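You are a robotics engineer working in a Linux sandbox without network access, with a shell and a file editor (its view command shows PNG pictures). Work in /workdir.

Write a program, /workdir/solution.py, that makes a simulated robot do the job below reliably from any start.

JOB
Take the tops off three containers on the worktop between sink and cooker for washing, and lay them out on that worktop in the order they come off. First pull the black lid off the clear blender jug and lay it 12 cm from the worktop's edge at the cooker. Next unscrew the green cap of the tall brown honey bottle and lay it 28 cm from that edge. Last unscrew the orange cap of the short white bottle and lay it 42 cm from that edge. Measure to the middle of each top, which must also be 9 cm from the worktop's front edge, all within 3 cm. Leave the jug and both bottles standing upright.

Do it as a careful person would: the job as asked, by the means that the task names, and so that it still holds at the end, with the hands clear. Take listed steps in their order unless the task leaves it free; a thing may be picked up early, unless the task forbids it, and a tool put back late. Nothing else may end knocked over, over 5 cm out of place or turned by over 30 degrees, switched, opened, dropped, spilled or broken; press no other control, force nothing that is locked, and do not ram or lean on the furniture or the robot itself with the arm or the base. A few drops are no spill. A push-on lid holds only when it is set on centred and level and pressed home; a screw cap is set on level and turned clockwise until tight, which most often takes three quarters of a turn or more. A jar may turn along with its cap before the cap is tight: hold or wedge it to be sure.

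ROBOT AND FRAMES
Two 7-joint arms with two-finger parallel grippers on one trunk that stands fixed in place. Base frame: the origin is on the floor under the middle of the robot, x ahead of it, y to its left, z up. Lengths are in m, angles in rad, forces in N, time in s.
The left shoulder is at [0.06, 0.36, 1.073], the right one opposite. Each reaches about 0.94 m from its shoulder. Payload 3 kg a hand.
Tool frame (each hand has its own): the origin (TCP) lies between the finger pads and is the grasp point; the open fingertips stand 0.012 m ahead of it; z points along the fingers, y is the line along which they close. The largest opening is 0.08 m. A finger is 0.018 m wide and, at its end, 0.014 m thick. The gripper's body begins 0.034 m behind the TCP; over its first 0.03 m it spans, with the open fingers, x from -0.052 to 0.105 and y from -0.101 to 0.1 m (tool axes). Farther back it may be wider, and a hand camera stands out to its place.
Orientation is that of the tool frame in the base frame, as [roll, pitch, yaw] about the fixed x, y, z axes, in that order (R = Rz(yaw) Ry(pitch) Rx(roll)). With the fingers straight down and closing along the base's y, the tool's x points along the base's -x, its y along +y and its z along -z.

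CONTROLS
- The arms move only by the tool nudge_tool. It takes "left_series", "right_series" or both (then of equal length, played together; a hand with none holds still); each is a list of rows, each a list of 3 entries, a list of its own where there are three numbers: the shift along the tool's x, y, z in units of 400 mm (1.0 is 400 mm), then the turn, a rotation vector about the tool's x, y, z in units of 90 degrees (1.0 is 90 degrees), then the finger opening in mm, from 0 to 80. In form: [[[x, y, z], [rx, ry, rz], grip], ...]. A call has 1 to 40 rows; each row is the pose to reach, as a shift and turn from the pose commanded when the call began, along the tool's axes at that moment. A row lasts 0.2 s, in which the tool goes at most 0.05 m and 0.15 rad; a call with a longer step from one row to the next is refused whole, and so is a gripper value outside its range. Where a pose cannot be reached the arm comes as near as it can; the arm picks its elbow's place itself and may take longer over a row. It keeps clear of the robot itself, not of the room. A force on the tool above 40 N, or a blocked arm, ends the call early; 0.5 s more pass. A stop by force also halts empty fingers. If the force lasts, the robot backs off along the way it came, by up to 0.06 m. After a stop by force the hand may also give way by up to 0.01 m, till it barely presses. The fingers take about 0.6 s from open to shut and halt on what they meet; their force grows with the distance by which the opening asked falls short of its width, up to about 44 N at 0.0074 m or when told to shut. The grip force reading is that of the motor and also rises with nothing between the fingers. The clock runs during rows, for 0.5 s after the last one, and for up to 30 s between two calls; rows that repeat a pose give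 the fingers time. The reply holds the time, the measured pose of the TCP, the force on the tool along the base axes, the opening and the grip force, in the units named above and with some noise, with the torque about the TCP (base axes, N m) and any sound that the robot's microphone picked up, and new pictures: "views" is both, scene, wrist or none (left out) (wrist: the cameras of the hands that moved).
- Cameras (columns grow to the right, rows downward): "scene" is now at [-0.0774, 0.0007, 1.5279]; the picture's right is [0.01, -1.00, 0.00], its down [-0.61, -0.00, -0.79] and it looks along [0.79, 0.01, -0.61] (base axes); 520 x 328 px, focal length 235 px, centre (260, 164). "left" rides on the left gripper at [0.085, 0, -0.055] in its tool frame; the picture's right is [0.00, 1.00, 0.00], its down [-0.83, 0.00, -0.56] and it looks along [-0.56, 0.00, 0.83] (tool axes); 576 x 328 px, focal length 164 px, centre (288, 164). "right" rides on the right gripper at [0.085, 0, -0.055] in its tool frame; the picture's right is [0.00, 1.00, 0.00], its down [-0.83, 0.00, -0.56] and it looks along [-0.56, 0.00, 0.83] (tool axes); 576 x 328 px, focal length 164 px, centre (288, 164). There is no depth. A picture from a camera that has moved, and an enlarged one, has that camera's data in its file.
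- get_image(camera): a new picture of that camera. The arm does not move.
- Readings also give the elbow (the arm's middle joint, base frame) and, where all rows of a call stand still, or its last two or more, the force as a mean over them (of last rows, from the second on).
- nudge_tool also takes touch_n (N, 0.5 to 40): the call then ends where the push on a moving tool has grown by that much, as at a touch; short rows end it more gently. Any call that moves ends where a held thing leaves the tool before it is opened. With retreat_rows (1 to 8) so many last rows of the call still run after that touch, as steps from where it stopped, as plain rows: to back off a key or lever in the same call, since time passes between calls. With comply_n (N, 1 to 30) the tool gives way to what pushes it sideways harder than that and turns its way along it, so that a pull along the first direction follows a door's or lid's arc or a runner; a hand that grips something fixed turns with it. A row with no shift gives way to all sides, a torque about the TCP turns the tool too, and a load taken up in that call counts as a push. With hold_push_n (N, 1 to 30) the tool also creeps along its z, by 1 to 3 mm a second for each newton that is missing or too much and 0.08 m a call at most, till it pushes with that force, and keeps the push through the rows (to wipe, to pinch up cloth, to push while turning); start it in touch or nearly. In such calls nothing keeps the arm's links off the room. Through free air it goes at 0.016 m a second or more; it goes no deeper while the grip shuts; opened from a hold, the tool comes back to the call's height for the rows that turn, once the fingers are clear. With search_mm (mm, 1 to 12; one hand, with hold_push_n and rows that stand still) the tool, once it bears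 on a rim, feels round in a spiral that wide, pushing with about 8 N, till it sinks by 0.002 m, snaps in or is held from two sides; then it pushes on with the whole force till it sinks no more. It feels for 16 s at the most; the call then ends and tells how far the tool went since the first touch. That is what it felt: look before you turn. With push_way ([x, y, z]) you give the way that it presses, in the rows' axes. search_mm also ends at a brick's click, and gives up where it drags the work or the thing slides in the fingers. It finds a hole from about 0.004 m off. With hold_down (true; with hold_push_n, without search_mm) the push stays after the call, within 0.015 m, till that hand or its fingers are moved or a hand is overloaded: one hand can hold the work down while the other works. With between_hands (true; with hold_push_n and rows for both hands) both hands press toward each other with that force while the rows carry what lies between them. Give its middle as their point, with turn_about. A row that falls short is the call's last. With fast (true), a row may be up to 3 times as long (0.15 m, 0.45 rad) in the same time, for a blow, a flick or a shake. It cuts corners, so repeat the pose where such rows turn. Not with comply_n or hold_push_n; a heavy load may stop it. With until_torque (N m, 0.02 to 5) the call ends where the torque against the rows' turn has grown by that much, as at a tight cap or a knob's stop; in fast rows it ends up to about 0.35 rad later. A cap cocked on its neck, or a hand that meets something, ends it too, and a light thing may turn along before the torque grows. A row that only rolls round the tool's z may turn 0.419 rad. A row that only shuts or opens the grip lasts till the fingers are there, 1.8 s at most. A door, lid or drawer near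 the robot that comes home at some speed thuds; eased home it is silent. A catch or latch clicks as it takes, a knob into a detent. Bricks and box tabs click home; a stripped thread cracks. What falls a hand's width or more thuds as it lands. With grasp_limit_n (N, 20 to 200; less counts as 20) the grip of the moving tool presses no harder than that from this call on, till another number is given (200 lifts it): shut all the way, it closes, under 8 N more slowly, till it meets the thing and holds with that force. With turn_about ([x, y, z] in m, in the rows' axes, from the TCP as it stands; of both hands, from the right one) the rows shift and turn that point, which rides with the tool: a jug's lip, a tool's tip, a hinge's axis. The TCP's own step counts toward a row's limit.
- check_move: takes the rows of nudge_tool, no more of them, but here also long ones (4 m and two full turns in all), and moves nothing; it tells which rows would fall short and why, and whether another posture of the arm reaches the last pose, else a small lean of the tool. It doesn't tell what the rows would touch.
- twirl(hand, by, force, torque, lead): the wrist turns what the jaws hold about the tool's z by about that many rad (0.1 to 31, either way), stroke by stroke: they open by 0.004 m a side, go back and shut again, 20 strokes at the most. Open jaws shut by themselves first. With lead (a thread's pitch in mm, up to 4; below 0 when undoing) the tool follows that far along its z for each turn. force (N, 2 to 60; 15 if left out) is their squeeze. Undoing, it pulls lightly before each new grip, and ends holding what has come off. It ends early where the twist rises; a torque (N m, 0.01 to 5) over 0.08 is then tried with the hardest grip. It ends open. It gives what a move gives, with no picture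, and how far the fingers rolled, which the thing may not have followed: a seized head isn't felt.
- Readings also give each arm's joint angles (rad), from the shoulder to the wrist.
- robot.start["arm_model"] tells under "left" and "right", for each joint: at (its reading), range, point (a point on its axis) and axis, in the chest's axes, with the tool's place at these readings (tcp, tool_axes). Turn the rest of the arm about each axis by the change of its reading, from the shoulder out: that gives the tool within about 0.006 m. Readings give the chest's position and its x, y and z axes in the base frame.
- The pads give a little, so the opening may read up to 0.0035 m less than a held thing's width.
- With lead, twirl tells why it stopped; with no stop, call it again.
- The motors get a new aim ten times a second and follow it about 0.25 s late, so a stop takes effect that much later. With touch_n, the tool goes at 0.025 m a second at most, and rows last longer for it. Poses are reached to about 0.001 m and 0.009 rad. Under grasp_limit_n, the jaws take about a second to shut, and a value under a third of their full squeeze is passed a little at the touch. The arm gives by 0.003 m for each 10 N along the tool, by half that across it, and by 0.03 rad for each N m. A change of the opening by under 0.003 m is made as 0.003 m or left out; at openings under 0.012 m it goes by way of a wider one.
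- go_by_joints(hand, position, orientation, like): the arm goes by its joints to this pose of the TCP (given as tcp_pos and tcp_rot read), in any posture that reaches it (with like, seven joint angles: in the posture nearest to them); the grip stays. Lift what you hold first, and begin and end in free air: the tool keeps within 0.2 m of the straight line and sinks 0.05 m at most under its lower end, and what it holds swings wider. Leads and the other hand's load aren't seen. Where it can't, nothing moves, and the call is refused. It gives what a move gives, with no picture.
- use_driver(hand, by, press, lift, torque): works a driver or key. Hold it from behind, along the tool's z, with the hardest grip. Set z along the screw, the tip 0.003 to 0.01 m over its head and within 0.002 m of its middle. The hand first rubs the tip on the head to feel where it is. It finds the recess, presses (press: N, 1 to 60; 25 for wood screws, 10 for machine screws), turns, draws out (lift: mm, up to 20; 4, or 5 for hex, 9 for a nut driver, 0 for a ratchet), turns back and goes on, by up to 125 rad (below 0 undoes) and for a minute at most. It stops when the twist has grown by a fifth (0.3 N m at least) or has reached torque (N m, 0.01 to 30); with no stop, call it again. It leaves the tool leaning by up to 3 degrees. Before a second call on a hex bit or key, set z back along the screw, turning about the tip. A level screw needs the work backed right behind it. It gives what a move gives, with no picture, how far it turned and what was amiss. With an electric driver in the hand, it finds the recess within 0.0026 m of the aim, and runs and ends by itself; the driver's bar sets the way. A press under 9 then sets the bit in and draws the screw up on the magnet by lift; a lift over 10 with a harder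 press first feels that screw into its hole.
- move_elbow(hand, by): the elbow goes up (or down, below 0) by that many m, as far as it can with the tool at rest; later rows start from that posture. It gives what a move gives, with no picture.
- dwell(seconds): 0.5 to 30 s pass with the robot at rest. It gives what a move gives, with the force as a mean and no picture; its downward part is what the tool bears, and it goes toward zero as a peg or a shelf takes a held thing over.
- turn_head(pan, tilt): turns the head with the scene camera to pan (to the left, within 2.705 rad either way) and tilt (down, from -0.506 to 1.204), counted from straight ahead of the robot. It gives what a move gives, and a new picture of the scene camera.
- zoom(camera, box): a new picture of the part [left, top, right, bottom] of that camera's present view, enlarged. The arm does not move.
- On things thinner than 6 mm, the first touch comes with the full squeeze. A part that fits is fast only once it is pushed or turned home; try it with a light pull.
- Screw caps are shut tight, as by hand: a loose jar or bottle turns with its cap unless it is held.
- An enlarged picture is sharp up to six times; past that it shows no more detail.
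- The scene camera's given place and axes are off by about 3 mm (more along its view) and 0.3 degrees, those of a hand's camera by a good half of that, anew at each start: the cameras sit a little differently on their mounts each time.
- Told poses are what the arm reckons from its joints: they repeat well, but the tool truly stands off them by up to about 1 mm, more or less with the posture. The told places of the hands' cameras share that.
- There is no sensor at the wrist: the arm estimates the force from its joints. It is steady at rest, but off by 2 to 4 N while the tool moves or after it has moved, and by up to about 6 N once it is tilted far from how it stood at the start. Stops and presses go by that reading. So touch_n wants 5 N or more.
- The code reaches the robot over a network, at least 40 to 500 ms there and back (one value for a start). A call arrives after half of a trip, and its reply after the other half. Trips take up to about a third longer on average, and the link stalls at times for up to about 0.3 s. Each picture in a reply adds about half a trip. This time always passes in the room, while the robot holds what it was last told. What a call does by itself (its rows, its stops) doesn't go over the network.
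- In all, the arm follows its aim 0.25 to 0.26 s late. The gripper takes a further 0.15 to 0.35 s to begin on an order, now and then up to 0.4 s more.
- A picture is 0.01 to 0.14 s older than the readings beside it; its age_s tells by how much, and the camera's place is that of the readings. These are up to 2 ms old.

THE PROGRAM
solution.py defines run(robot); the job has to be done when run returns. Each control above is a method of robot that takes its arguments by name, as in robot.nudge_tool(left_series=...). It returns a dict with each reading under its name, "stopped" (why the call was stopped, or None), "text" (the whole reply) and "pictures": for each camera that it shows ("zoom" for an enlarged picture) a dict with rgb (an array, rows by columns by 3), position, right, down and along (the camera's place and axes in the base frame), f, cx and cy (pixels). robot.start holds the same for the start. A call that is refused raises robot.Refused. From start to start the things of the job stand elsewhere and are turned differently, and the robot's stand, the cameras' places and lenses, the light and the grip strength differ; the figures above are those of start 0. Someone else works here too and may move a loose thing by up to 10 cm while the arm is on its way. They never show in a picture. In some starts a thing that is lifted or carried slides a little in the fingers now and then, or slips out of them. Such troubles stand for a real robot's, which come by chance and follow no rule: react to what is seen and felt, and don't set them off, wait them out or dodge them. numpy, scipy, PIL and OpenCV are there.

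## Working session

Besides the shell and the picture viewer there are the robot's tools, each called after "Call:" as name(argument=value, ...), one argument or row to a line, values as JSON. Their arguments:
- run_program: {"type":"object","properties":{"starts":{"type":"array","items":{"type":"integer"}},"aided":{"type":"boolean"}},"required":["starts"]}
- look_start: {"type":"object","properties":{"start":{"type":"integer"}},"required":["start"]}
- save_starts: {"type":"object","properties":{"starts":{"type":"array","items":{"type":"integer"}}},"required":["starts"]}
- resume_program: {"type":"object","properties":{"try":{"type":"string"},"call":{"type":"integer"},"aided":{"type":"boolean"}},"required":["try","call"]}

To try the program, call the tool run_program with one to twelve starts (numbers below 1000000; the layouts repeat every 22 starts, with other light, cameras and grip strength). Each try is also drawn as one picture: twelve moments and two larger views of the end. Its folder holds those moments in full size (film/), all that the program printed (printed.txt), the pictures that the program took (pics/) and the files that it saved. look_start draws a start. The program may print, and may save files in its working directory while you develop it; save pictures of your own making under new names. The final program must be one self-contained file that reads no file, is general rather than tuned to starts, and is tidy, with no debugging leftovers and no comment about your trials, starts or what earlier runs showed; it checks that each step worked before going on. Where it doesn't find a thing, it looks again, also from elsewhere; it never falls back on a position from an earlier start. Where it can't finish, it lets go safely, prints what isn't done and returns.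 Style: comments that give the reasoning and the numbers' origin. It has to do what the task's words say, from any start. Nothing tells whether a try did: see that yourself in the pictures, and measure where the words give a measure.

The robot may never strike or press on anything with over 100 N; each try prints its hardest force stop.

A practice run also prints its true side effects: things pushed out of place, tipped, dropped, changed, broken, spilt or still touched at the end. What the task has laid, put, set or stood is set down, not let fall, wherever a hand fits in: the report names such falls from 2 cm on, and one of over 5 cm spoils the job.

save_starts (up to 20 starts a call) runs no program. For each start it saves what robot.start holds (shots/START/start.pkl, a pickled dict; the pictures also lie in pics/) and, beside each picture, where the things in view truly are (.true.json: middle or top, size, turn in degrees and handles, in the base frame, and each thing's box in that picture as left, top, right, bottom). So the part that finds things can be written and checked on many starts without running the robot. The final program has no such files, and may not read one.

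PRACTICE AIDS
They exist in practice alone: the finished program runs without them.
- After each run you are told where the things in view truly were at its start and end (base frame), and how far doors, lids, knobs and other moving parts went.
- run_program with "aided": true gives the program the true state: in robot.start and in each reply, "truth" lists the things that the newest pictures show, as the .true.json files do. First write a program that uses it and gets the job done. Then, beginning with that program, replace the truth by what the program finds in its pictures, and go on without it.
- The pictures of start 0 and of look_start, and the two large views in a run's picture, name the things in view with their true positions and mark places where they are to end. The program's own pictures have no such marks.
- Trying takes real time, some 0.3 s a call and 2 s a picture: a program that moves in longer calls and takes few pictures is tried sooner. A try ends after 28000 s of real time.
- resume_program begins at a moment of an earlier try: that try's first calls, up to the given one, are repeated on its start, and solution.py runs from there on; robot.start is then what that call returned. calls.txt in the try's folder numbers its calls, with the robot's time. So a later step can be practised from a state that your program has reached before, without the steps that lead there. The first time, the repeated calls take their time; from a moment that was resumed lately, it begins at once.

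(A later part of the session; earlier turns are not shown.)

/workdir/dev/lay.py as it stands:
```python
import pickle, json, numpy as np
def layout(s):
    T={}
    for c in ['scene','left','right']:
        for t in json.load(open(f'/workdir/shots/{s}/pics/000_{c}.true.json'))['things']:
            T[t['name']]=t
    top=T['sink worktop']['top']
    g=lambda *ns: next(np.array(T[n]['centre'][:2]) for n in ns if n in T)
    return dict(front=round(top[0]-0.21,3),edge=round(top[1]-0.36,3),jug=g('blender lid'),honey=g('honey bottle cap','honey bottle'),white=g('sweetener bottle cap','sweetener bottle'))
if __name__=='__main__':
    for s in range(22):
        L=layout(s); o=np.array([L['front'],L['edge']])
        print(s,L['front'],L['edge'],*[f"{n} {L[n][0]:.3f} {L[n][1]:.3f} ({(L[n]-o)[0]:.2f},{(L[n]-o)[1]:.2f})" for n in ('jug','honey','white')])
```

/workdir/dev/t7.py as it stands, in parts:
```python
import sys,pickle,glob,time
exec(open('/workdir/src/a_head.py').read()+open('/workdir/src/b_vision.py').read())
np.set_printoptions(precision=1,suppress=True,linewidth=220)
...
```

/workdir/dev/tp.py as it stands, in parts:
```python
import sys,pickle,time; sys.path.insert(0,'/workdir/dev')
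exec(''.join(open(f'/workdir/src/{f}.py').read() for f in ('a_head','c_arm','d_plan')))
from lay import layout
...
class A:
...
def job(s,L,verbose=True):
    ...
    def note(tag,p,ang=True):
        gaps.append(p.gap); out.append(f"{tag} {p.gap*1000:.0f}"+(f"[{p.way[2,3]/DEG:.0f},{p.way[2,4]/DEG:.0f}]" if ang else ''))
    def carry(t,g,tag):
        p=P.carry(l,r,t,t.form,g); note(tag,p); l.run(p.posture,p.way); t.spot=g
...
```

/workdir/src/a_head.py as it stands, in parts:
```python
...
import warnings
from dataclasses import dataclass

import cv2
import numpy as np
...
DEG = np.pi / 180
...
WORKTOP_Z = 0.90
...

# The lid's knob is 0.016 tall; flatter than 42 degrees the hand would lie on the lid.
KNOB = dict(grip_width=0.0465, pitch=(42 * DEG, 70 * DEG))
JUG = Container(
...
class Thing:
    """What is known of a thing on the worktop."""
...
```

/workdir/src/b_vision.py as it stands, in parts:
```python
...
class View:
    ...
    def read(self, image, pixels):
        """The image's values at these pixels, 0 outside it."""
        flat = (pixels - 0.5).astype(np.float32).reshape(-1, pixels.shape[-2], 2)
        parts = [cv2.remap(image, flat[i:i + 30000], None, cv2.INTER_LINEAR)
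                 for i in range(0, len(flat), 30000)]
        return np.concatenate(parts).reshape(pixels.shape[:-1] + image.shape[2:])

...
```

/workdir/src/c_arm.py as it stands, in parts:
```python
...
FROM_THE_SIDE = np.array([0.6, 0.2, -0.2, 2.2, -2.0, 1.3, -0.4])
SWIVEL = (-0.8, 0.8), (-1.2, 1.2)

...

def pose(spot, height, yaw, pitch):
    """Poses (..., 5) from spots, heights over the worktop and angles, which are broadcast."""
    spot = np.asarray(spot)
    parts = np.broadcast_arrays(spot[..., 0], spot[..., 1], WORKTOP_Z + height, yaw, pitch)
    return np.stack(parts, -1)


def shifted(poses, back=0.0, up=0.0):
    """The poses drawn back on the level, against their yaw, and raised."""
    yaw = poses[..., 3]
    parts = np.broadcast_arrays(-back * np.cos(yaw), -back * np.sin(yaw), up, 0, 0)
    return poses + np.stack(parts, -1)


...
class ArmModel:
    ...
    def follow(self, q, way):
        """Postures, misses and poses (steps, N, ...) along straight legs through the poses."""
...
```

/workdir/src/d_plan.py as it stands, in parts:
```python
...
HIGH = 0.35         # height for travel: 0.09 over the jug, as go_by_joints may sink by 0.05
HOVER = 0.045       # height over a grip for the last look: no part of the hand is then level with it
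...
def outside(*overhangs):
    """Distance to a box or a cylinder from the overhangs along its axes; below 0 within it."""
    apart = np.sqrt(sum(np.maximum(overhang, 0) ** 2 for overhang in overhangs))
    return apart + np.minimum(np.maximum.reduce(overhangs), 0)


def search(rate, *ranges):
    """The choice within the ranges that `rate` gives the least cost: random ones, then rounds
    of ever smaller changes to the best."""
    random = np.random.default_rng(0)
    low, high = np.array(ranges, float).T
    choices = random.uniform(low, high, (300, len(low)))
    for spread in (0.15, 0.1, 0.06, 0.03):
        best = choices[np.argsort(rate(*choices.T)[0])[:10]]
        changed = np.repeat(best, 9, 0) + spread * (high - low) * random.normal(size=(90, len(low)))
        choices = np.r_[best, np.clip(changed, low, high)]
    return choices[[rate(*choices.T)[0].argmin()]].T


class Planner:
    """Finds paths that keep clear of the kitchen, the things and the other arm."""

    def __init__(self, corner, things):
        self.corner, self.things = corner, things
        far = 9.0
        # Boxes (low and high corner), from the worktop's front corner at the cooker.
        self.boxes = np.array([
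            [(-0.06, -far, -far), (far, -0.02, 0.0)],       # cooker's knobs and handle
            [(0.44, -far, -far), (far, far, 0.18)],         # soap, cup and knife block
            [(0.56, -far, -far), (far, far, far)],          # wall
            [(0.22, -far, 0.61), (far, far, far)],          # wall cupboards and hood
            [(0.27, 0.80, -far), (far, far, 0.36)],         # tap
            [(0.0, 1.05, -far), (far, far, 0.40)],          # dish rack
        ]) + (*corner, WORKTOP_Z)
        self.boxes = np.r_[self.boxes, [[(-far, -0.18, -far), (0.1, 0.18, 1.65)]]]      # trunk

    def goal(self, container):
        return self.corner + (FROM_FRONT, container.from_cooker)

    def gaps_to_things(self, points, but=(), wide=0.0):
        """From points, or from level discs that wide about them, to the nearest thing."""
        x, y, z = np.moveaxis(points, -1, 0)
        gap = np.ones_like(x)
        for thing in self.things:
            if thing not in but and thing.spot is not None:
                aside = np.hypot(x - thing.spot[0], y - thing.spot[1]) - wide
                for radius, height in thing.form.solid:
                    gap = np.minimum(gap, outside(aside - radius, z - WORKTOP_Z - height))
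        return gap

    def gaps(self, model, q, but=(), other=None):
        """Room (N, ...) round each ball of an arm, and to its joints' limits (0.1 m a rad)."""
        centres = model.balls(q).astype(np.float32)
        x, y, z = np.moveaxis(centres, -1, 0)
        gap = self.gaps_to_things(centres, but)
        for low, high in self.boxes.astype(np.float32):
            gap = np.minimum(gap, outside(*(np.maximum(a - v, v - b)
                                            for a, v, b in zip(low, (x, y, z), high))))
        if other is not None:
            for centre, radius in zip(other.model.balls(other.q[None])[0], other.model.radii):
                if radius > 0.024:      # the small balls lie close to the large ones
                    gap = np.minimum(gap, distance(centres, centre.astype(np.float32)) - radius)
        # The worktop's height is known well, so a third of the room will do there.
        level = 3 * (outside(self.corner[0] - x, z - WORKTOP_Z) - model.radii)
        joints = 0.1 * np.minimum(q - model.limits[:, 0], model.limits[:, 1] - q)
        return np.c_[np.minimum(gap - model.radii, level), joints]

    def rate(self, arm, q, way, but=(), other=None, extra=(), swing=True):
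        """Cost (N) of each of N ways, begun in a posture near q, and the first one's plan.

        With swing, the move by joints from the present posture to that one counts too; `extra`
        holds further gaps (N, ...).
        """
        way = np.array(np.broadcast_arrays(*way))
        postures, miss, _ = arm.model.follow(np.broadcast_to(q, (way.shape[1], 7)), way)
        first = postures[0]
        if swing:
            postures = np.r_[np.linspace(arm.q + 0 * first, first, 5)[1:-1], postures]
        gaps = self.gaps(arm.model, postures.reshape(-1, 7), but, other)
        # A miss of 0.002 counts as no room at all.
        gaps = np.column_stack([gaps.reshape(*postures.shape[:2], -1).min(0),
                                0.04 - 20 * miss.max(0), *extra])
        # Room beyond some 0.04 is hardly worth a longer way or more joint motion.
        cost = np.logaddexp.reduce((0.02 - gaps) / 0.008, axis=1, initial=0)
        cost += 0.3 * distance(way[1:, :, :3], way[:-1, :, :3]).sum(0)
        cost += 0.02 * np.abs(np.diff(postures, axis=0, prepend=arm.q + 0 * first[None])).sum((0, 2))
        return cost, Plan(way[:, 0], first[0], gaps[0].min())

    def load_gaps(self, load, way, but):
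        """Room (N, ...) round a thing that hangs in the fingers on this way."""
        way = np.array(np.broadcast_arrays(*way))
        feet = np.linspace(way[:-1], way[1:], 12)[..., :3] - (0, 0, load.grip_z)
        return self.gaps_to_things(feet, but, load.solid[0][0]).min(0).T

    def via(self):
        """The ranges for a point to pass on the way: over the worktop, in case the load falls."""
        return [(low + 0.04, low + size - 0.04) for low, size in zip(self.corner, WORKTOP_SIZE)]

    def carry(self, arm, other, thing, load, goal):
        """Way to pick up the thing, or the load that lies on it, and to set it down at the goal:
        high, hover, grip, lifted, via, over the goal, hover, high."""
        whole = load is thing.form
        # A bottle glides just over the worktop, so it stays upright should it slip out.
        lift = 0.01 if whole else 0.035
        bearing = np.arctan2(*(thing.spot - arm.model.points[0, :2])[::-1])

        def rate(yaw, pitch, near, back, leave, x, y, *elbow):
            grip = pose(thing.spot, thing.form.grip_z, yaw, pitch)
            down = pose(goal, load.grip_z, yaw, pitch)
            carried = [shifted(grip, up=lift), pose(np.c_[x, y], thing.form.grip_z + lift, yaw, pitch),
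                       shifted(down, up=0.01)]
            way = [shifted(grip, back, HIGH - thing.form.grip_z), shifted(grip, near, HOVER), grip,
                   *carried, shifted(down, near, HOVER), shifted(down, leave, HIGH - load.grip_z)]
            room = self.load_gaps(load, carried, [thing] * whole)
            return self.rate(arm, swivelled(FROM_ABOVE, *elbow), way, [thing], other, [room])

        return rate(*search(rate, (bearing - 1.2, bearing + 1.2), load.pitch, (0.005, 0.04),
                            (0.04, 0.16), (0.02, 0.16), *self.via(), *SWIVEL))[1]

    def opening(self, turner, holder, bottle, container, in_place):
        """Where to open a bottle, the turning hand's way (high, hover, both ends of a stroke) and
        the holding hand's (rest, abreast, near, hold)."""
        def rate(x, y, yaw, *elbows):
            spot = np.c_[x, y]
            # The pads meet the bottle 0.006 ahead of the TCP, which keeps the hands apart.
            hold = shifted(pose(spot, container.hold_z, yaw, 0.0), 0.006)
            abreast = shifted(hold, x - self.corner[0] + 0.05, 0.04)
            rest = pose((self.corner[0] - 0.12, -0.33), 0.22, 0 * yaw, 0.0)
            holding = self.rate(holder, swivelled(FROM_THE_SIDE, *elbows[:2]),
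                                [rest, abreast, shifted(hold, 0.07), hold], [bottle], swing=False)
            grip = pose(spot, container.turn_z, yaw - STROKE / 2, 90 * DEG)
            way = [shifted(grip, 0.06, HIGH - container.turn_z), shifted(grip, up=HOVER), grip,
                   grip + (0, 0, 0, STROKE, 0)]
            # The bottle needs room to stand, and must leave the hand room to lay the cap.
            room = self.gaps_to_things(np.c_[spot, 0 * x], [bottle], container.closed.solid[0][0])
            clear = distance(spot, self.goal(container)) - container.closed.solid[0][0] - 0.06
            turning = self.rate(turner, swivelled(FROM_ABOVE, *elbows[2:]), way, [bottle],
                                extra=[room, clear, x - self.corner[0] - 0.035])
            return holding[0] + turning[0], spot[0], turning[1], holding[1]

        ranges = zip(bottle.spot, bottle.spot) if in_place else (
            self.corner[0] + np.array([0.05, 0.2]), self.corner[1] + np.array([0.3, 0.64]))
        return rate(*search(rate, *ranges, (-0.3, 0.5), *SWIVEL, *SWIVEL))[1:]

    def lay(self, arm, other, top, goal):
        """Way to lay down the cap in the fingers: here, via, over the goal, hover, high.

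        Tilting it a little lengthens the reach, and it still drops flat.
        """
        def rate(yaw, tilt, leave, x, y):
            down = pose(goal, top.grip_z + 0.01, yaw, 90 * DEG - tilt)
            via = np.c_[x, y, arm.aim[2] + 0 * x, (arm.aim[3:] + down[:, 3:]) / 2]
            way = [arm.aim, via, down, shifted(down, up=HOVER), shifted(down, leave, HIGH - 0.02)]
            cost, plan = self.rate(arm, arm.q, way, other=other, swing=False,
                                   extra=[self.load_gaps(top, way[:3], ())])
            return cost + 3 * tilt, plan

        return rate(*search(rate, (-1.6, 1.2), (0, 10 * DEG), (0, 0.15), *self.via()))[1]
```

```bash
cd /workdir && cat > dev/t8.py <<'E'
exec(open('/workdir/dev/tp.py').read().split("if __name__")[0])
s=4; L=layout(s); st=pickle.load(open(f'shots/{s}/start.pkl','rb')); l,r=A(st,'left'),A(st,'right')
T=[Thing(c.closed,L[n].copy()) for c,n in ((JUG,'jug'),(HONEY,'honey'),(WHITE,'white'))]
P=Planner(np.array([L['front'],L['edge']]),T)
def dump(arm,p,but,other=None):
    q,miss,ps=arm.model.follow(p.posture[None],p.way[:,None]); g=P.gaps(arm.model,q[:,0],but,other)
    for i in range(0,len(q),2): print(ps[i,0],q[i,0],f'{miss[i,0]*1000:.1f}',g[i].argmin(),f'{g[i].min()*1000:.0f}')
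p=P.carry(r,l,T[0],JUG.top,P.goal(JUG)); print(p.gap); dump(r,p,[T[0]],l)
spot,pt,ph=P.opening(l,r,T[1],HONEY,False); print(spot,ph.gap); dump(r,ph,[T[1]])
print(len(HAND))
E
python dev/t8.py
```

```text
-0.002000000000000113
[ 0.77 -0.14  1.25  0.04  0.99] [ 0.63  0.29 -0.37  1.44 -0.05  0.86 -2.85] 0.0 33 68
[ 0.83 -0.14  1.2   0.04  0.99] [ 0.55  0.52 -0.35  1.24  0.04  0.85 -2.91] 0.0 33 68
[ 0.85 -0.14  1.16  0.04  0.99] [ 0.52  0.6  -0.34  1.21  0.07  0.79 -2.92] 0.0 33 70
[ 0.82 -0.17  1.19  0.04  0.99] [ 0.55  0.44 -0.36  1.38  0.04  0.78 -2.93] 0.3 33 69
[ 0.75 -0.21  1.19  0.04  0.99] [ 0.61  0.17 -0.4   1.76 -0.06  0.66 -2.92] 0.0 32 73
[ 0.68 -0.26  1.19  0.04  0.99] [ 0.61 -0.08 -0.43  2.04 -0.19  0.61 -2.88] 0.0 40 77
[ 0.68 -0.25  1.12  0.04  0.99] [ 0.61 -0.03 -0.43  2.17 -0.22  0.43 -2.83] 0.0 40 82
[ 0.67 -0.24  1.05  0.04  0.99] [ 0.61  0.06 -0.43  2.26 -0.24  0.26 -2.77] 0.0 37 77
[ 0.66 -0.23  0.98  0.04  0.99] [ 0.63  0.19 -0.43  2.32 -0.26  0.08 -2.7 ] 0.0 39 66
[ 0.64 -0.22  0.98  0.04  0.99] [ 0.77  0.15 -0.57  2.39 -0.36  0.07 -2.6 ] 0.1 39 65
[ 0.63 -0.22  1.06  0.04  0.99] [ 0.84 -0.06 -0.62  2.37 -0.48  0.28 -2.55] 0.0 37 67
[ 0.62 -0.22  1.14  0.04  0.99] [ 0.85 -0.23 -0.58  2.31 -0.5   0.5  -2.56] 0.0 37 73
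[ 0.6  -0.22  1.21  0.04  0.99] [ 0.86 -0.33 -0.54  2.2  -0.49  0.71 -2.59] 0.0 37 83
[0.73 0.05] -0.015971346795558936
[ 0.45 -0.33  1.12  0.    0.  ] [ 0.58 -1.01 -0.65  3.03 -2.86  0.67 -0.76] 2.1 38 0
[ 0.47 -0.25  1.1   0.09  0.  ] [ 0.84 -0.78 -0.62  2.98 -2.81  0.88 -0.66] 0.0 37 5
[ 0.49 -0.18  1.07  0.17  0.  ] [ 1.07 -0.51 -0.62  2.87 -2.75  1.01 -0.51] 0.0 38 11
[ 0.51 -0.1   1.05  0.26  0.  ] [ 1.23 -0.23 -0.62  2.72 -2.71  1.05 -0.36] 0.0 38 15
[ 0.53 -0.02  1.02  0.35  0.  ] [ 1.32  0.04 -0.59  2.52 -2.69  1.03 -0.22] 0.0 38 17
[0.59 0.   1.   0.35 0.  ] [ 1.27  0.29 -0.6   2.3  -2.72  0.95 -0.08] 0.0 32 -17
[0.66 0.02 0.98 0.35 0.  ] [ 1.19  0.51 -0.58  2.04 -2.73  0.86  0.01] 0.0 32 -3
[0.72 0.05 0.98 0.35 0.  ] [ 1.09  0.68 -0.56  1.75 -2.73  0.73  0.04] 0.0 33 7
25
```

```bash
cd /workdir && python - <<'E'
p='/workdir/src/d_plan.py'; s=open(p).read()
s=s.replace("[(-far, -0.18, -far), (0.1, 0.18, 1.65)]]]      # trunk","[(-far, -0.12, -far), (0.0, 0.12, 1.65)]]]      # head")
old=s[s.index("    def gaps_to_things"):s.index("    def gaps(self")]
new='''    def cylinders(self, but=None):
        """(x, y, radius, height) of all that stands on the worktop, but for one thing."""
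        return [(*thing.spot, *part) for thing in self.things
                if thing is not but and thing.spot is not None for part in thing.form.solid]

'''
s=s.replace(old,new)
s=s.replace('''def search(rate''','''def gaps_to(cylinders, points, wide=0.0):
    """From points, or from level discs of that radius about them, to the nearest cylinder."""
    x, y, z = np.moveaxis(points, -1, 0)
    return np.min([outside(np.hypot(x - u, y - v) - radius - wide, z - WORKTOP_Z - height)
                   for u, v, radius, height in cylinders], 0)


def load_gaps(cylinders, load, way):
    """Room (N, ...) round a thing that hangs in the fingers on this way."""
    way = np.array(np.broadcast_arrays(*way))
    feet = np.linspace(way[:-1], way[1:], 12)[..., :3] - (0, 0, load.grip_z)
    return gaps_to(cylinders, feet, load.solid[0][0]).min(0).T


def search(rate''')
s=s.replace(s[s.index("    def load_gaps"):s.index("    def via")],"")
s=s.replace("def gaps(self, model, q, but=(), other=None)","def gaps(self, model, q, cylinders, other)")
s=s.replace("self.gaps_to_things(centres, but)","gaps_to(cylinders, centres)")
s=s.replace("def rate(self, arm, q, way, but=(), other=None","def rate(self, arm, q, way, cylinders, other=None")
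s=s.replace("postures.reshape(-1, 7), but, other)","postures.reshape(-1, 7), cylinders, other)")
s=s.replace('''        whole = load is thing.form
        # A bottle glides just over the worktop, so it stays upright should it slip out.
        lift = 0.01 if whole else 0.035
''','''        # A bottle glides just over the worktop, so it stays upright should it slip out.
        lift, cylinders = 0.01, self.cylinders(but=thing)
        if load is not thing.form:      # the lid reaches 0.009 into the jug, which stays behind
            lift = 0.04
            cylinders.append((*thing.spot, *JUG.opened.solid[0]))
''')
s=s.replace("room = self.load_gaps(load, carried, [thing] * whole)","room = load_gaps(cylinders, load, carried)")
s=s.replace("way, [thing], other, [room])","way, cylinders, other, [room])")
s=s.replace('''        def rate(x, y, yaw, *elbows):''','''        cylinders = self.cylinders(but=bottle)

        def rate(x, y, yaw, *elbows):''')
s=s.replace("hold], [bottle], swing","hold], cylinders, swing").replace("way, [bottle],","way, cylinders,")
s=s.replace("self.gaps_to_things(np.c_[spot, 0 * x], [bottle], container","gaps_to(cylinders, np.c_[spot, 0 * x], container")
s=s.replace("way, other=other, swing=False","way, self.cylinders(), other, swing=False").replace("self.load_gaps(top, way[:3], ())","load_gaps(self.cylinders(), top, way[:3])")
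s=s.replace("pose((self.corner[0] - 0.12, -0.33), 0.22, 0 * yaw, 0.0)","pose((0.53, -0.38), 0.38, 0 * yaw, 0.0)")
open(p,'w').write(s)
E
export OMP_NUM_THREADS=1 OPENBLAS_NUM_THREADS=1; (python dev/tp.py 0 1 2 3 4 5 6 7 8 9 10 > dev/o1.txt &  python dev/tp.py 11 12 13 14 15 16 17 18 19 20 21 > dev/o2.txt; wait); cat dev/o1.txt dev/o2.txt
```

```text
0 -4 lid -4[25,42] | go 40[45,51] @0.10,0.46 t 24 h 27[16,0] lay 26[-41,88] back 40[42,71] | go 15[-7,75] @0.05,0.32 t 15 h 27[-0,0] lay 28[47,90] back 14[3,69] 17s
1 2 lid 17[-22,59] | go 39[15,33] @0.08,0.43 t 25 h 29[5,0] lay 2[-61,89] back 39[1,50] | t 16 h 15[5,0] lay 19[23,88] 12s
2 15 lid 17[-15,59] | go 31[-9,38] @0.08,0.51 t 25 h 27[25,0] lay 26[40,90] back 40[-17,58] | go 39[19,44] @0.09,0.57 t 40 h 15[20,0] lay 28[40,90] back 39[25,45] 17s
3 15 lid 17[-27,59] | t 28 h 26[29,0] lay 26[33,90] | go 39[15,66] @0.20,0.46 t 31 h 15[16,0] lay 27[-22,90] back 37[-11,69] 13s
4 9 lid 17[-9,57] | go 39[24,30] @0.09,0.44 t 26 h 28[11,0] lay 26[26,89] back 39[36,28] | go 9[-11,46] @0.09,0.57 t 40 h 15[14,0] lay 28[44,90] back 11[-22,64] 18s
5 15 lid 18[-12,50] | go 38[4,34] @0.08,0.63 t 20 h 27[21,0] lay 26[-42,86] back 36[-7,45] | go 40[-7,65] @0.10,0.58 t 40 h 15[9,0] lay 28[-11,90] back 34[-1,70] 18s
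6 15 lid 18[-10,52] | go 37[16,31] @0.12,0.42 t 26 h 27[15,0] lay 26[34,89] back 39[8,38] | t 39 h 15[16,0] lay 28[14,90] 12s
7 4 lid 18[4,46] | go 40[36,34] @0.09,0.51 t 24 h 28[14,0] lay 26[-51,90] back 40[36,66] | go 22[48,74] @0.05,0.64 t 18 h 24[12,0] lay 4[18,88] back 22[-27,48] 17s
8 -2 lid 17[-18,57] | go 10[-40,32] @0.13,0.55 t 26 h 27[16,0] lay 26[-54,90] back -2[-13,36] | go 39[22,29] @0.09,0.58 t 40 h 15[13,0] lay 28[33,90] back 36[23,32] 18s
9 4 lid 17[-14,61] | go 4[-39,67] @0.09,0.50 t 25 h 28[20,0] lay 26[32,90] back 12[-48,33] | t 36 h 15[27,0] lay 28[40,90] 12s
10 2 lid 18[-15,54] | go 32[8,28] @0.09,0.44 t 26 h 28[11,0] lay 26[23,88] back 37[11,29] | go 29[-39,42] @0.09,0.57 t 40 h 15[18,0] lay 28[42,90] back 2[-15,35] 16s
11 -8 lid 18[12,47] | go 30[13,28] @0.06,0.40 t 23 h 18[16,0] lay -8[-56,90] back 37[3,28] | go 40[40,68] @0.09,0.56 t 40 h 15[14,0] lay 28[40,90] back 39[56,70] 16s
12 12 lid 17[-15,56] | go 13[-34,35] @0.10,0.44 t 27 h 28[12,0] lay 23[-54,90] back 12[-22,37] | t 40 h 15[17,0] lay 28[33,90] 11s
13 15 lid 18[-17,54] | go 34[14,29] @0.10,0.45 t 26 h 29[12,0] lay 26[-46,90] back 36[4,34] | t 40 h 15[13,0] lay 28[18,90] 12s
14 15 lid 18[-12,53] | go 40[32,36] @0.08,0.40 t 23 h 24[18,0] lay 26[44,80] back 39[18,71] | go 15[42,45] @0.05,0.32 t 15 h 28[-0,0] lay 28[42,90] back 15[39,30] 16s
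15 15 lid 17[-26,59] | go 40[35,35] @0.08,0.53 t 27 h 25[25,0] lay 26[34,90] back 40[42,43] | t 40 h 15[28,0] lay 28[38,90] 13s
16 15 lid 17[-24,63] | go 40[33,31] @0.07,0.55 t 26 h 28[23,0] lay 26[34,90] back 40[32,57] | go 32[9,46] @0.09,0.58 t 40 h 15[20,0] lay 28[48,90] back 33[8,28] 17s
17 15 lid 17[-16,63] | go 26[-2,40] @0.09,0.56 t 25 h 27[24,0] lay 26[35,90] back 32[3,58] | go 40[19,39] @0.09,0.57 t 40 h 15[14,0] lay 28[44,90] back 40[22,34] 19s
18 15 lid 17[-12,61] | go 40[39,60] @0.08,0.51 t 25 h 27[25,0] lay 26[38,90] back 39[50,59] | go 36[11,41] @0.09,0.62 t 40 h 15[25,0] lay 28[60,90] back 36[13,43] 18s
19 11 lid 18[-17,56] | go 40[13,28] @0.09,0.44 t 26 h 28[11,0] lay 26[29,90] back 39[20,56] | go 40[45,61] @0.09,0.60 t 40 h 15[18,0] lay 11[22,82] back 40[49,70] 16s
20 15 lid 18[5,54] | go 39[41,35] @0.12,0.44 t 26 h 28[12,0] lay 26[-49,89] back 37[45,42] | go 40[39,46] @0.09,0.58 t 40 h 15[17,0] lay 28[43,90] back 39[37,52] 17s
21 14 lid 18[-5,50] | t 21 h 26[27,0] lay 26[34,90] | go 15[-21,55] @0.05,0.32 t 15 h 28[-0,0] lay 28[47,90] back 14[-26,61] 11s
```

```bash
cd /workdir && python - <<'E'
p='/workdir/dev/tp.py'; s=open(p).read()
s=s.replace("exec(''.join(open(f'/workdir/src/{f}.py').read() for f in ('a_head','c_arm','d_plan')))","exec(''.join(open(f'/workdir/src/{f}.py').read() for f in ('a_head','c_arm','d_plan')).replace('gaps[0].min())','gaps[0].min(),gaps[0].argmin(),cost[0])').replace('    gap: float ','    gap: float\\n    why: int\\n    cost: float #'))")
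s=s.replace('''f"{tag} {p.gap*1000:.0f}"''','''f"{tag} {p.gap*1000:.0f}"+(f"<{p.why}>" if p.gap<0.0125 else '')''')
open(p,'w').write(s)
E
export OMP_NUM_THREADS=1 OPENBLAS_NUM_THREADS=1; (python dev/tp.py 0 1 4 7 8  > dev/o1.txt &  python dev/tp.py 9 10 11 12 19 > dev/o2.txt; wait); cat dev/o1.txt dev/o2.txt
```

```text
0 -4 lid -4<41>[25,42] | go 40[45,51] @0.10,0.46 t 24 h 27[16,0] lay 26[-41,88] back 40[42,71] | go 15[-7,75] @0.05,0.32 t 15 h 27[-0,0] lay 28[47,90] back 14[3,69] 17s
1 2 lid 17[-22,59] | go 39[15,33] @0.08,0.43 t 25 h 29[5,0] lay 2<28>[-61,89] back 39[1,50] | t 16 h 15[5,0] lay 19[23,88] 12s
4 9 lid 17[-9,57] | go 39[24,30] @0.09,0.44 t 26 h 28[11,0] lay 26[26,89] back 39[36,28] | go 9<10>[-11,46] @0.09,0.57 t 40 h 15[14,0] lay 28[44,90] back 11<40>[-22,64] 18s
7 4 lid 18[4,46] | go 40[36,34] @0.09,0.51 t 24 h 28[14,0] lay 26[-51,90] back 40[36,66] | go 22[48,74] @0.05,0.64 t 18 h 24[12,0] lay 4<16>[18,88] back 22[-27,48] 18s
8 -2 lid 17[-18,57] | go 10<40>[-40,32] @0.13,0.55 t 26 h 27[16,0] lay 26[-54,90] back -2<10>[-13,36] | go 39[22,29] @0.09,0.58 t 40 h 15[13,0] lay 28[33,90] back 36[23,32] 18s
9 4 lid 17[-14,61] | go 4<40>[-39,67] @0.09,0.50 t 25 h 28[20,0] lay 26[32,90] back 12<34>[-48,33] | t 36 h 15[27,0] lay 28[40,90] 12s
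10 2 lid 18[-15,54] | go 32[8,28] @0.09,0.44 t 26 h 28[11,0] lay 26[23,88] back 37[11,29] | go 29[-39,42] @0.09,0.57 t 40 h 15[18,0] lay 28[42,90] back 2<10>[-15,35] 17s
11 -8 lid 18[12,47] | go 30[13,28] @0.06,0.40 t 23 h 18[16,0] lay -8<28>[-56,90] back 37[3,28] | go 40[40,68] @0.09,0.56 t 40 h 15[14,0] lay 28[40,90] back 39[56,70] 17s
12 12 lid 17[-15,56] | go 13[-34,35] @0.10,0.44 t 27 h 28[12,0] lay 23[-54,90] back 12<41>[-22,37] | t 40 h 15[17,0] lay 28[33,90] 10s
19 11 lid 18[-17,56] | go 40[13,28] @0.09,0.44 t 26 h 28[11,0] lay 26[29,90] back 39[20,56] | go 40[45,61] @0.09,0.60 t 40 h 15[18,0] lay 11<16>[22,82] back 40[49,70] 16s
```

```bash
cd /workdir && python - <<'E'
p='/workdir/src/d_plan.py'; s=open(p).read()
old=s[s.index("def search("):s.index("class Planner")]
new='''def search(rate, *ranges):
    """What `rate` tells of the choice within the ranges that it gives the least cost.

    This is differential evolution: choices are moved toward good ones and by the difference of
    two others, until the best leaves ample room or the rounds are up.
    """
    random = np.random.default_rng(0)
    low, high = np.array(ranges, float).T
    choices = random.uniform(low, high, (500, len(low)))
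    cost = rate(*choices.T)[0]
    for done in range(25):
        order = np.argsort(cost)[:60]
        choices, cost = choices[order], cost[order]
        if done >= 4 and cost[0] < 1.5:
            break
        good, a, b = (choices[random.integers(n, size=60)] for n in (15, 60, 60))
        moved = choices + 0.5 * (good - choices) + 0.6 * (a - b)
        moved = np.where(random.random(moved.shape) < 0.7, np.clip(moved, low, high), choices)
        moved_cost = rate(*moved.T)[0]
        choices[moved_cost < cost] = moved[moved_cost < cost]
        cost = np.minimum(cost, moved_cost)
    return rate(*choices[[cost.argmin()]].T)[1:]


'''
s=s.replace(old,new)
s=s.replace('''rate(*search(rate, (bearing - 1.2, bearing + 1.2), load.pitch, (0.005, 0.04),
                            (0.04, 0.16), (0.02, 0.16), *self.via(), *SWIVEL))[1]''','''search(rate, (bearing - 1.2, bearing + 1.2), load.pitch, (0.03, 0.18), (0.03, 0.18),
                      *self.via(), *SWIVEL)[0]''')
s=s.replace("def rate(yaw, pitch, near, back","def rate(yaw, pitch, back").replace("near, HOVER)","0.02, HOVER)")
s=s.replace("rate(*search(rate, *ranges, (-0.3, 0.5), *SWIVEL, *SWIVEL))[1:]","search(rate, *ranges, (-0.3, 0.5), *SWIVEL, *SWIVEL)")
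s=s.replace("rate(*search(rate, (-1.6, 1.2), (0, 10 * DEG), (0, 0.15), *self.via()))[1]","search(rate, (-2.2, 1.2), (0, 10 * DEG), (0, 0.15), *self.via())[0]")
s=s.replace("- container.closed.solid[0][0] - 0.06","- 0.7 * container.turn_z")
old=s[s.index("        centres = model.balls(q).astype"):s.index("        # The worktop's height")]
new='''        centres = model.balls(q)
        x, y, z = np.moveaxis(centres, -1, 0).astype(np.float32, order="C")
        gap = gaps_to(cylinders, x, y, z)
        for low, high in self.boxes.tolist():
            overhangs = [np.maximum(a - v, v - b) for a, v, b in zip(low, (x, y, z), high)]
            gap = np.minimum(gap, outside(*overhangs))
        if other is not None:
            balls = np.c_[other.model.balls(other.q[None])[0], other.model.radii]
            for u, v, w, radius in balls[balls[:, 3] > 0.02].tolist():
                gap = np.minimum(gap, np.sqrt((x - u) ** 2 + (y - v) ** 2 + (z - w) ** 2) - radius)
'''
s=s.replace(old,new)
s=s.replace('''def gaps_to(cylinders, points, wide=0.0):''','''def gaps_to(cylinders, x, y, z, wide=0.0):''').replace('''    x, y, z = np.moveaxis(points, -1, 0)
    return np.min([outside(np.hypot(x - u, y - v) - radius - wide, z - WORKTOP_Z - height)
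                   for u, v, radius, height in cylinders], 0)''','''    return np.min([outside(np.sqrt((x - u) ** 2 + (y - v) ** 2) - radius - wide,
                           z - WORKTOP_Z - height) for u, v, radius, height in cylinders], 0)''')
s=s.replace('''    feet = np.linspace(way[:-1], way[1:], 12)[..., :3] - (0, 0, load.grip_z)
    return gaps_to(cylinders, feet, load.solid[0][0]).min(0).T''','''    x, y, z = np.moveaxis(np.linspace(way[:-1], way[1:], 20)[..., :3], -1, 0)
    return gaps_to(cylinders, x, y, z - load.grip_z, load.solid[0][0]).min(0).T''')
s=s.replace("gaps_to(cylinders, np.c_[spot, 0 * x], container","gaps_to(cylinders, x, y, WORKTOP_Z, container")
s=s.replace("return [(*thing.spot, *part)","return [(*thing.spot.tolist(), *part)")
s=s.replace("return apart + np.minimum(np.maximum.reduce(overhangs), 0)","return apart + np.minimum(reduce(np.maximum, overhangs), 0)")
open(p,'w').write(s)
p='/workdir/src/a_head.py'; s=open(p).read()
s=s.replace("from dataclasses import dataclass\n","from dataclasses import dataclass\nfrom functools import reduce\n"); open(p,'w').write(s)
E
export OMP_NUM_THREADS=1 OPENBLAS_NUM_THREADS=1; (python dev/tp.py 0 1 4 7 8  > dev/o1.txt &  python dev/tp.py 9 10 11 12 19 > dev/o2.txt; wait); cat dev/o1.txt dev/o2.txt
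```

```text
0 -76 lid -76<41>[20,42] | go 40[51,39] @0.08,0.48 t 24 h 28[16,0] lay 26[-45,90] back 40[26,75] | go 17[5,75] @0.05,0.33 t 15 h 30[-5,0] lay 27[47,90] back 16[-6,75] 23s
1 15 lid 17[-22,59] | go 37[31,35] @0.07,0.64 t 21 h 28[23,0] lay 26[-31,90] back 37[5,52] | t 20 h 15[7,0] lay 18[24,88] 17s
4 12 lid 18[-19,54] | go 40[17,28] @0.12,0.50 t 26 h 28[16,0] lay 26[-46,90] back 39[12,47] | go 12<10>[-12,44] @0.09,0.57 t 40 h 15[16,0] lay 28[45,90] back 12<10>[-16,51] 24s
7 -1 lid 18[8,47] | go 40[32,43] @0.09,0.49 t 25 h 27[14,0] lay 26[-46,87] back 39[22,74] | go 25[51,75] @0.05,0.64 t 18 h 24[12,0] lay -1<16>[17,89] back 25[49,74] 22s
8 1 lid 17[-19,58] | go 10<40>[-42,28] @0.10,0.50 t 27 h 27[13,0] lay 26[-54,89] back 1<10>[-23,37] | go 37[23,36] @0.09,0.57 t 40 h 15[13,0] lay 28[39,90] back 36[26,36] 25s
9 6 lid 17[-14,62] | go 10<40>[-52,60] @0.08,0.51 t 28 h 27[22,0] lay 26[33,88] back 6<34>[-44,37] | t 39 h 15[24,0] lay 28[59,90] 19s
10 2 lid 18[-16,56] | go 35[6,32] @0.11,0.50 t 26 h 28[16,0] lay 26[-50,90] back 33[9,30] | go 31[-39,42] @0.09,0.57 t 40 h 15[15,0] lay 28[43,90] back 2<10>[-23,60] 23s
11 9 lid 18[10,45] | go 30[9,29] @0.05,0.43 t 9<43> h 11<0>[22,0] lay 23[-46,90] back 32[0,28] | go 40[27,75] @0.09,0.56 t 40 h 15[13,0] lay 28[37,90] back 40[28,75] 21s
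12 12 lid 18[-14,56] | go 14[-34,32] @0.11,0.47 t 27 h 28[15,0] lay 26[-42,90] back 12<10>[-21,38] | t 40 h 15[16,0] lay 28[33,90] 17s
19 13 lid 18[-16,56] | go 40[17,29] @0.11,0.49 t 26 h 28[16,0] lay 26[-53,90] back 39[17,62] | go 39[39,69] @0.09,0.57 t 40 h 15[15,0] lay 13[23,80] back 40[27,63] 22s
```

```bash
cd /workdir && python - <<'E'
p='/workdir/src/c_arm.py'; s=open(p).read()
old=s[s.index("SWIVEL = "):s.index("def pose(")]
new='''SWIVEL = (-1.8, 1.5), (0.0, 0.8)


def swivelled(posture, toward, lean):
    """The posture with its upper arm leant to one side (see SWIVEL), which swings the elbow."""
    return posture + np.c_[toward, lean, -toward, np.zeros((len(lean), 4))]


'''
s=s.replace(old,new); open(p,'w').write(s)
p='/workdir/src/d_plan.py'; s=open(p).read()
s=s.replace("(-2.2, 1.2), (0, 10 * DEG)","(-1.3, 4.2), (-10 * DEG, 10 * DEG)").replace("cost + 3 * tilt","cost + 3 * abs(tilt)")
s=s.replace("shifted(down, up=HOVER), shifted(down, leave, HIGH - 0.02)]","shifted(down, up=HOVER), high]")
s=s.replace("            way = [arm.aim, via","            high = pose(goal + leave[:, None] * homeward, HIGH, yaw, down[:, 4])\n            way = [arm.aim, via")
s=s.replace("        def rate(yaw, tilt, leave","        homeward = arm.model.points[0, :2] - goal\n\n        def rate(yaw, tilt, leave").replace("(0, 0.15), *self.via()","(0, 0.2), *self.via()")
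open(p,'w').write(s)
p='/workdir/src/a_head.py'; s=open(p).read()
s=s.replace("42 degrees","38 degrees").replace("42 * DEG","38 * DEG"); open(p,'w').write(s)
E
export OMP_NUM_THREADS=1 OPENBLAS_NUM_THREADS=1; (python dev/tp.py 0 1 4 7 8  > dev/o1.txt &  python dev/tp.py 9 10 11 12 19 > dev/o2.txt; wait); cat dev/o1.txt dev/o2.txt
```

```text
0 9 lid 9<41>[16,40] | go 40[51,45] @0.08,0.49 t 25 h 27[18,0] lay 26[46,91] back 40[54,68] | go 16[-3,75] @0.05,0.33 t 15 h 30[-7,0] lay 26[55,90] back 16[-4,75] 18s
1 -2342 lid 17[-18,59] | go 39[22,45] @0.07,0.63 t 27 h 28[21,0] lay -2342<41>[-69,80] back 39[3,46] | t 20 h 15[7,0] lay 26[241,91] 18s
4 15 lid 17[-11,58] | go 39[35,35] @0.11,0.48 t 27 h 27[15,0] lay 26[124,90] back 38[36,34] | go 28[-28,46] @0.09,0.56 t 40 h 15[15,0] lay 28[39,90] back 28[-27,49] 22s
7 18 lid 18[7,48] | go 40[15,28] @0.08,0.50 t 25 h 27[15,0] lay 26[151,90] back 39[34,74] | go 23[51,75] @0.05,0.64 t 18 h 25[8,0] lay 21[237,94] back 27[53,74] 22s
8 7 lid 17[-15,58] | go 12<40>[-44,28] @0.09,0.51 t 27 h 28[14,0] lay 26[106,89] back 7<41>[-42,28] | go 36[26,30] @0.09,0.57 t 35 h 15[17,0] lay 28[44,91] back 37[18,28] 24s
9 -83 lid 17[-16,62] | go 8<40>[-50,43] @0.08,0.51 t 29 h 30[17,0] lay -83<41>[47,81] back 16[-50,35] | t 39 h 15[23,0] lay 5<41>[164,88] 14s
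10 15 lid 17[-13,58] | go 28[10,28] @0.11,0.49 t 27 h 27[17,0] lay 26[98,89] back 34[5,34] | go 35[-39,38] @0.09,0.57 t 40 h 15[16,0] lay 28[47,90] back 29[-36,44] 20s
11 9 lid 18[1,46] | go 24[17,28] @0.05,0.43 t 9<43> h 11<0>[23,0] lay 26[144,90] back 31[2,36] | go 40[1,75] @0.09,0.57 t 40 h 15[15,0] lay 28[53,90] back 39[58,69] 21s
12 14 lid 17[-13,57] | go 14[-37,29] @0.09,0.48 t 27 h 27[16,0] lay 26[119,90] back 16[-34,33] | t 37 h 15[20,0] lay 28[38,91] 18s
19 15 lid 18[-17,56] | go 40[10,42] @0.10,0.49 t 26 h 28[15,0] lay 26[129,90] back 40[7,65] | go 40[45,66] @0.09,0.58 t 40 h 15[16,0] lay 25[141,98] back 39[57,72] 21s
```

```bash
cd /workdir && cat > dev/t8.py <<'E'
exec(open('/workdir/dev/tp.py').read().split("if __name__")[0])
def dump(P,arm,p,other=None):
    q,miss,ps=arm.model.follow(p.posture[None],p.way[:,None]); g=P.gaps(arm.model,q[:,0],P.cylinders(),other)
    for i in range(0,len(q),2): print(ps[i,0],q[i,0],f'{miss[i,0]*1000:.1f}',g[i].argmin(),f'{g[i].min()*1000:.0f}')
lay0=Planner.lay
def lay(self,arm,other,top,goal):
    p=lay0(self,arm,other,top,goal)
    if p.gap<0.006: print(arm.q,arm.aim); dump(self,arm,p,other)
    return p
Planner.lay=lay
for s in (1,9): job(s,layout(s))
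E
python dev/t8.py
```

```text
[ 2.2  -0.26 -1.87  1.73 -0.26  1.34 -1.96] [0.64 0.24 1.15 0.81 1.57]
[0.64 0.24 1.15 0.81 1.57] [ 2.2  -0.26 -1.87  1.73 -0.26  1.34 -1.96] 0.0 0 36
[0.63 0.16 1.15 0.55 1.55] [ 2.37 -0.35 -1.86  1.69 -0.36  1.35 -2.02] 0.0 0 39
[0.62 0.09 1.15 0.3  1.53] [ 2.58 -0.45 -1.88  1.6  -0.47  1.39 -2.1 ] 0.0 34 28
[0.62 0.01 1.15 0.05 1.51] [ 2.81 -0.57 -1.92  1.47 -0.59  1.43 -2.2 ] 0.0 34 5
[ 0.61 -0.07  1.15 -0.2   1.48] [ 2.86 -0.7  -1.91  1.33 -0.71  1.49 -2.33] 99.7 34 0
[ 0.63 -0.08  1.08 -0.54  1.45] [ 2.86 -0.87 -1.87  1.39 -0.88  1.36 -2.59] 93.8 34 0
[ 0.64 -0.1   1.   -0.88  1.43] [ 2.86 -1.04 -1.87  1.41 -1.03  1.26 -2.89] 97.2 34 0
[ 0.66 -0.11  0.92 -1.21  1.4 ] [ 2.86 -1.23 -1.87  1.36 -1.15  1.2  -3.22] 119.1 34 0
[ 0.66 -0.11  0.97 -1.21  1.4 ] [ 2.86 -1.21 -1.79  1.33 -1.15  1.29 -3.23] 115.5 34 0
[ 0.64 -0.09  1.04 -1.21  1.4 ] [ 2.86 -1.13 -1.68  1.38 -1.1   1.38 -3.21] 57.3 34 0
[ 0.62 -0.08  1.11 -1.21  1.4 ] [ 2.86 -1.05 -1.59  1.41 -1.04  1.47 -3.21] 4.3 34 0
[ 0.59 -0.06  1.18 -1.21  1.4 ] [ 2.82 -0.96 -1.49  1.39 -0.97  1.57 -3.21] 0.0 34 4
[ 0.57 -0.04  1.25 -1.21  1.4 ] [ 2.8  -0.88 -1.41  1.32 -0.9   1.68 -3.23] 0.0 34 7
[ 2.19 -0.17 -1.77  1.8  -0.17  1.31 -1.94] [0.6  0.17 1.15 0.74 1.57]
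[0.6  0.17 1.15 0.74 1.57] [ 2.19 -0.17 -1.77  1.8  -0.17  1.31 -1.94] 0.0 1 36
[0.56 0.13 1.15 0.78 1.49] [ 2.2   0.29 -1.87  1.93  0.22  1.26 -2.12] 6.2 1 55
[0.58 0.07 1.08 0.79 1.47] [ 1.66  0.3  -1.21  1.91  0.21  1.1  -1.98] 2.1 16 17
[0.59 0.   1.   0.8  1.44] [ 1.49  0.56 -1.01  1.8   0.4   1.03 -1.99] 0.1 16 59
[ 0.61 -0.06  0.92  0.82  1.42] [ 1.37  0.8  -0.87  1.6   0.51  1.   -1.93] 0.0 0 36
[ 0.61 -0.06  0.97  0.82  1.42] [ 1.39  0.75 -0.91  1.57  0.47  1.08 -1.92] 0.0 10 45
[ 0.6  -0.05  1.04  0.82  1.42] [ 1.45  0.65 -0.98  1.56  0.4   1.19 -1.9 ] 0.0 10 53
[ 0.59 -0.05  1.11  0.82  1.42] [ 1.48  0.56 -1.04  1.49  0.34  1.31 -1.88] 0.0 10 68
[ 0.58 -0.04  1.18  0.82  1.42] [ 1.49  0.51 -1.07  1.38  0.3   1.46 -1.86] 0.0 32 74
[ 0.57 -0.03  1.25  0.82  1.42] [ 1.44  0.5  -1.07  1.19  0.29  1.64 -1.87] 0.1 37 69
[ 1.89 -0.27 -1.7   2.04 -0.3   1.09 -1.97] [0.61 0.3  1.06 0.84 1.57]
[0.61 0.3  1.06 0.84 1.57] [ 1.89 -0.27 -1.7   2.04 -0.3   1.09 -1.97] 0.0 1 38
[0.59 0.25 1.06 1.24 1.56] [ 1.83 -0.1  -1.6   2.1  -0.12  1.04 -1.61] 0.2 1 50
[0.57 0.21 1.06 1.65 1.56] [ 1.65 -0.09 -1.34  2.13 -0.12  1.05 -1.12] 0.0 1 69
[0.57 0.16 1.03 2.05 1.55] [ 1.64  0.19 -1.31  2.11  0.2   1.01 -0.87] 1.5 10 82
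[0.59 0.12 0.98 2.46 1.54] [ 1.48  0.48 -1.15  2.01  0.51  1.01 -0.61] 0.1 10 75
[0.61 0.08 0.92 2.86 1.54] [ 1.39  0.69 -1.04  1.88  0.71  1.03 -0.25] 0.0 1 36
[0.61 0.08 0.97 2.86 1.54] [ 1.43  0.63 -1.11  1.86  0.64  1.1  -0.22] 0.0 32 83
[0.6  0.09 1.04 2.86 1.54] [ 1.55  0.51 -1.25  1.86  0.52  1.2  -0.16] 0.0 32 70
[0.58 0.1  1.11 2.86 1.54] [ 1.69  0.4  -1.39  1.82  0.41  1.31 -0.09] 0.0 32 72
[0.57 0.1  1.18 2.86 1.54] [ 1.84  0.31 -1.54  1.73  0.31  1.44 -0.03] 0.0 32 83
[0.55 0.11 1.25 2.86 1.54] [ 1.94  0.26 -1.65  1.59  0.26  1.6   0.  ] 0.1 34 92
```

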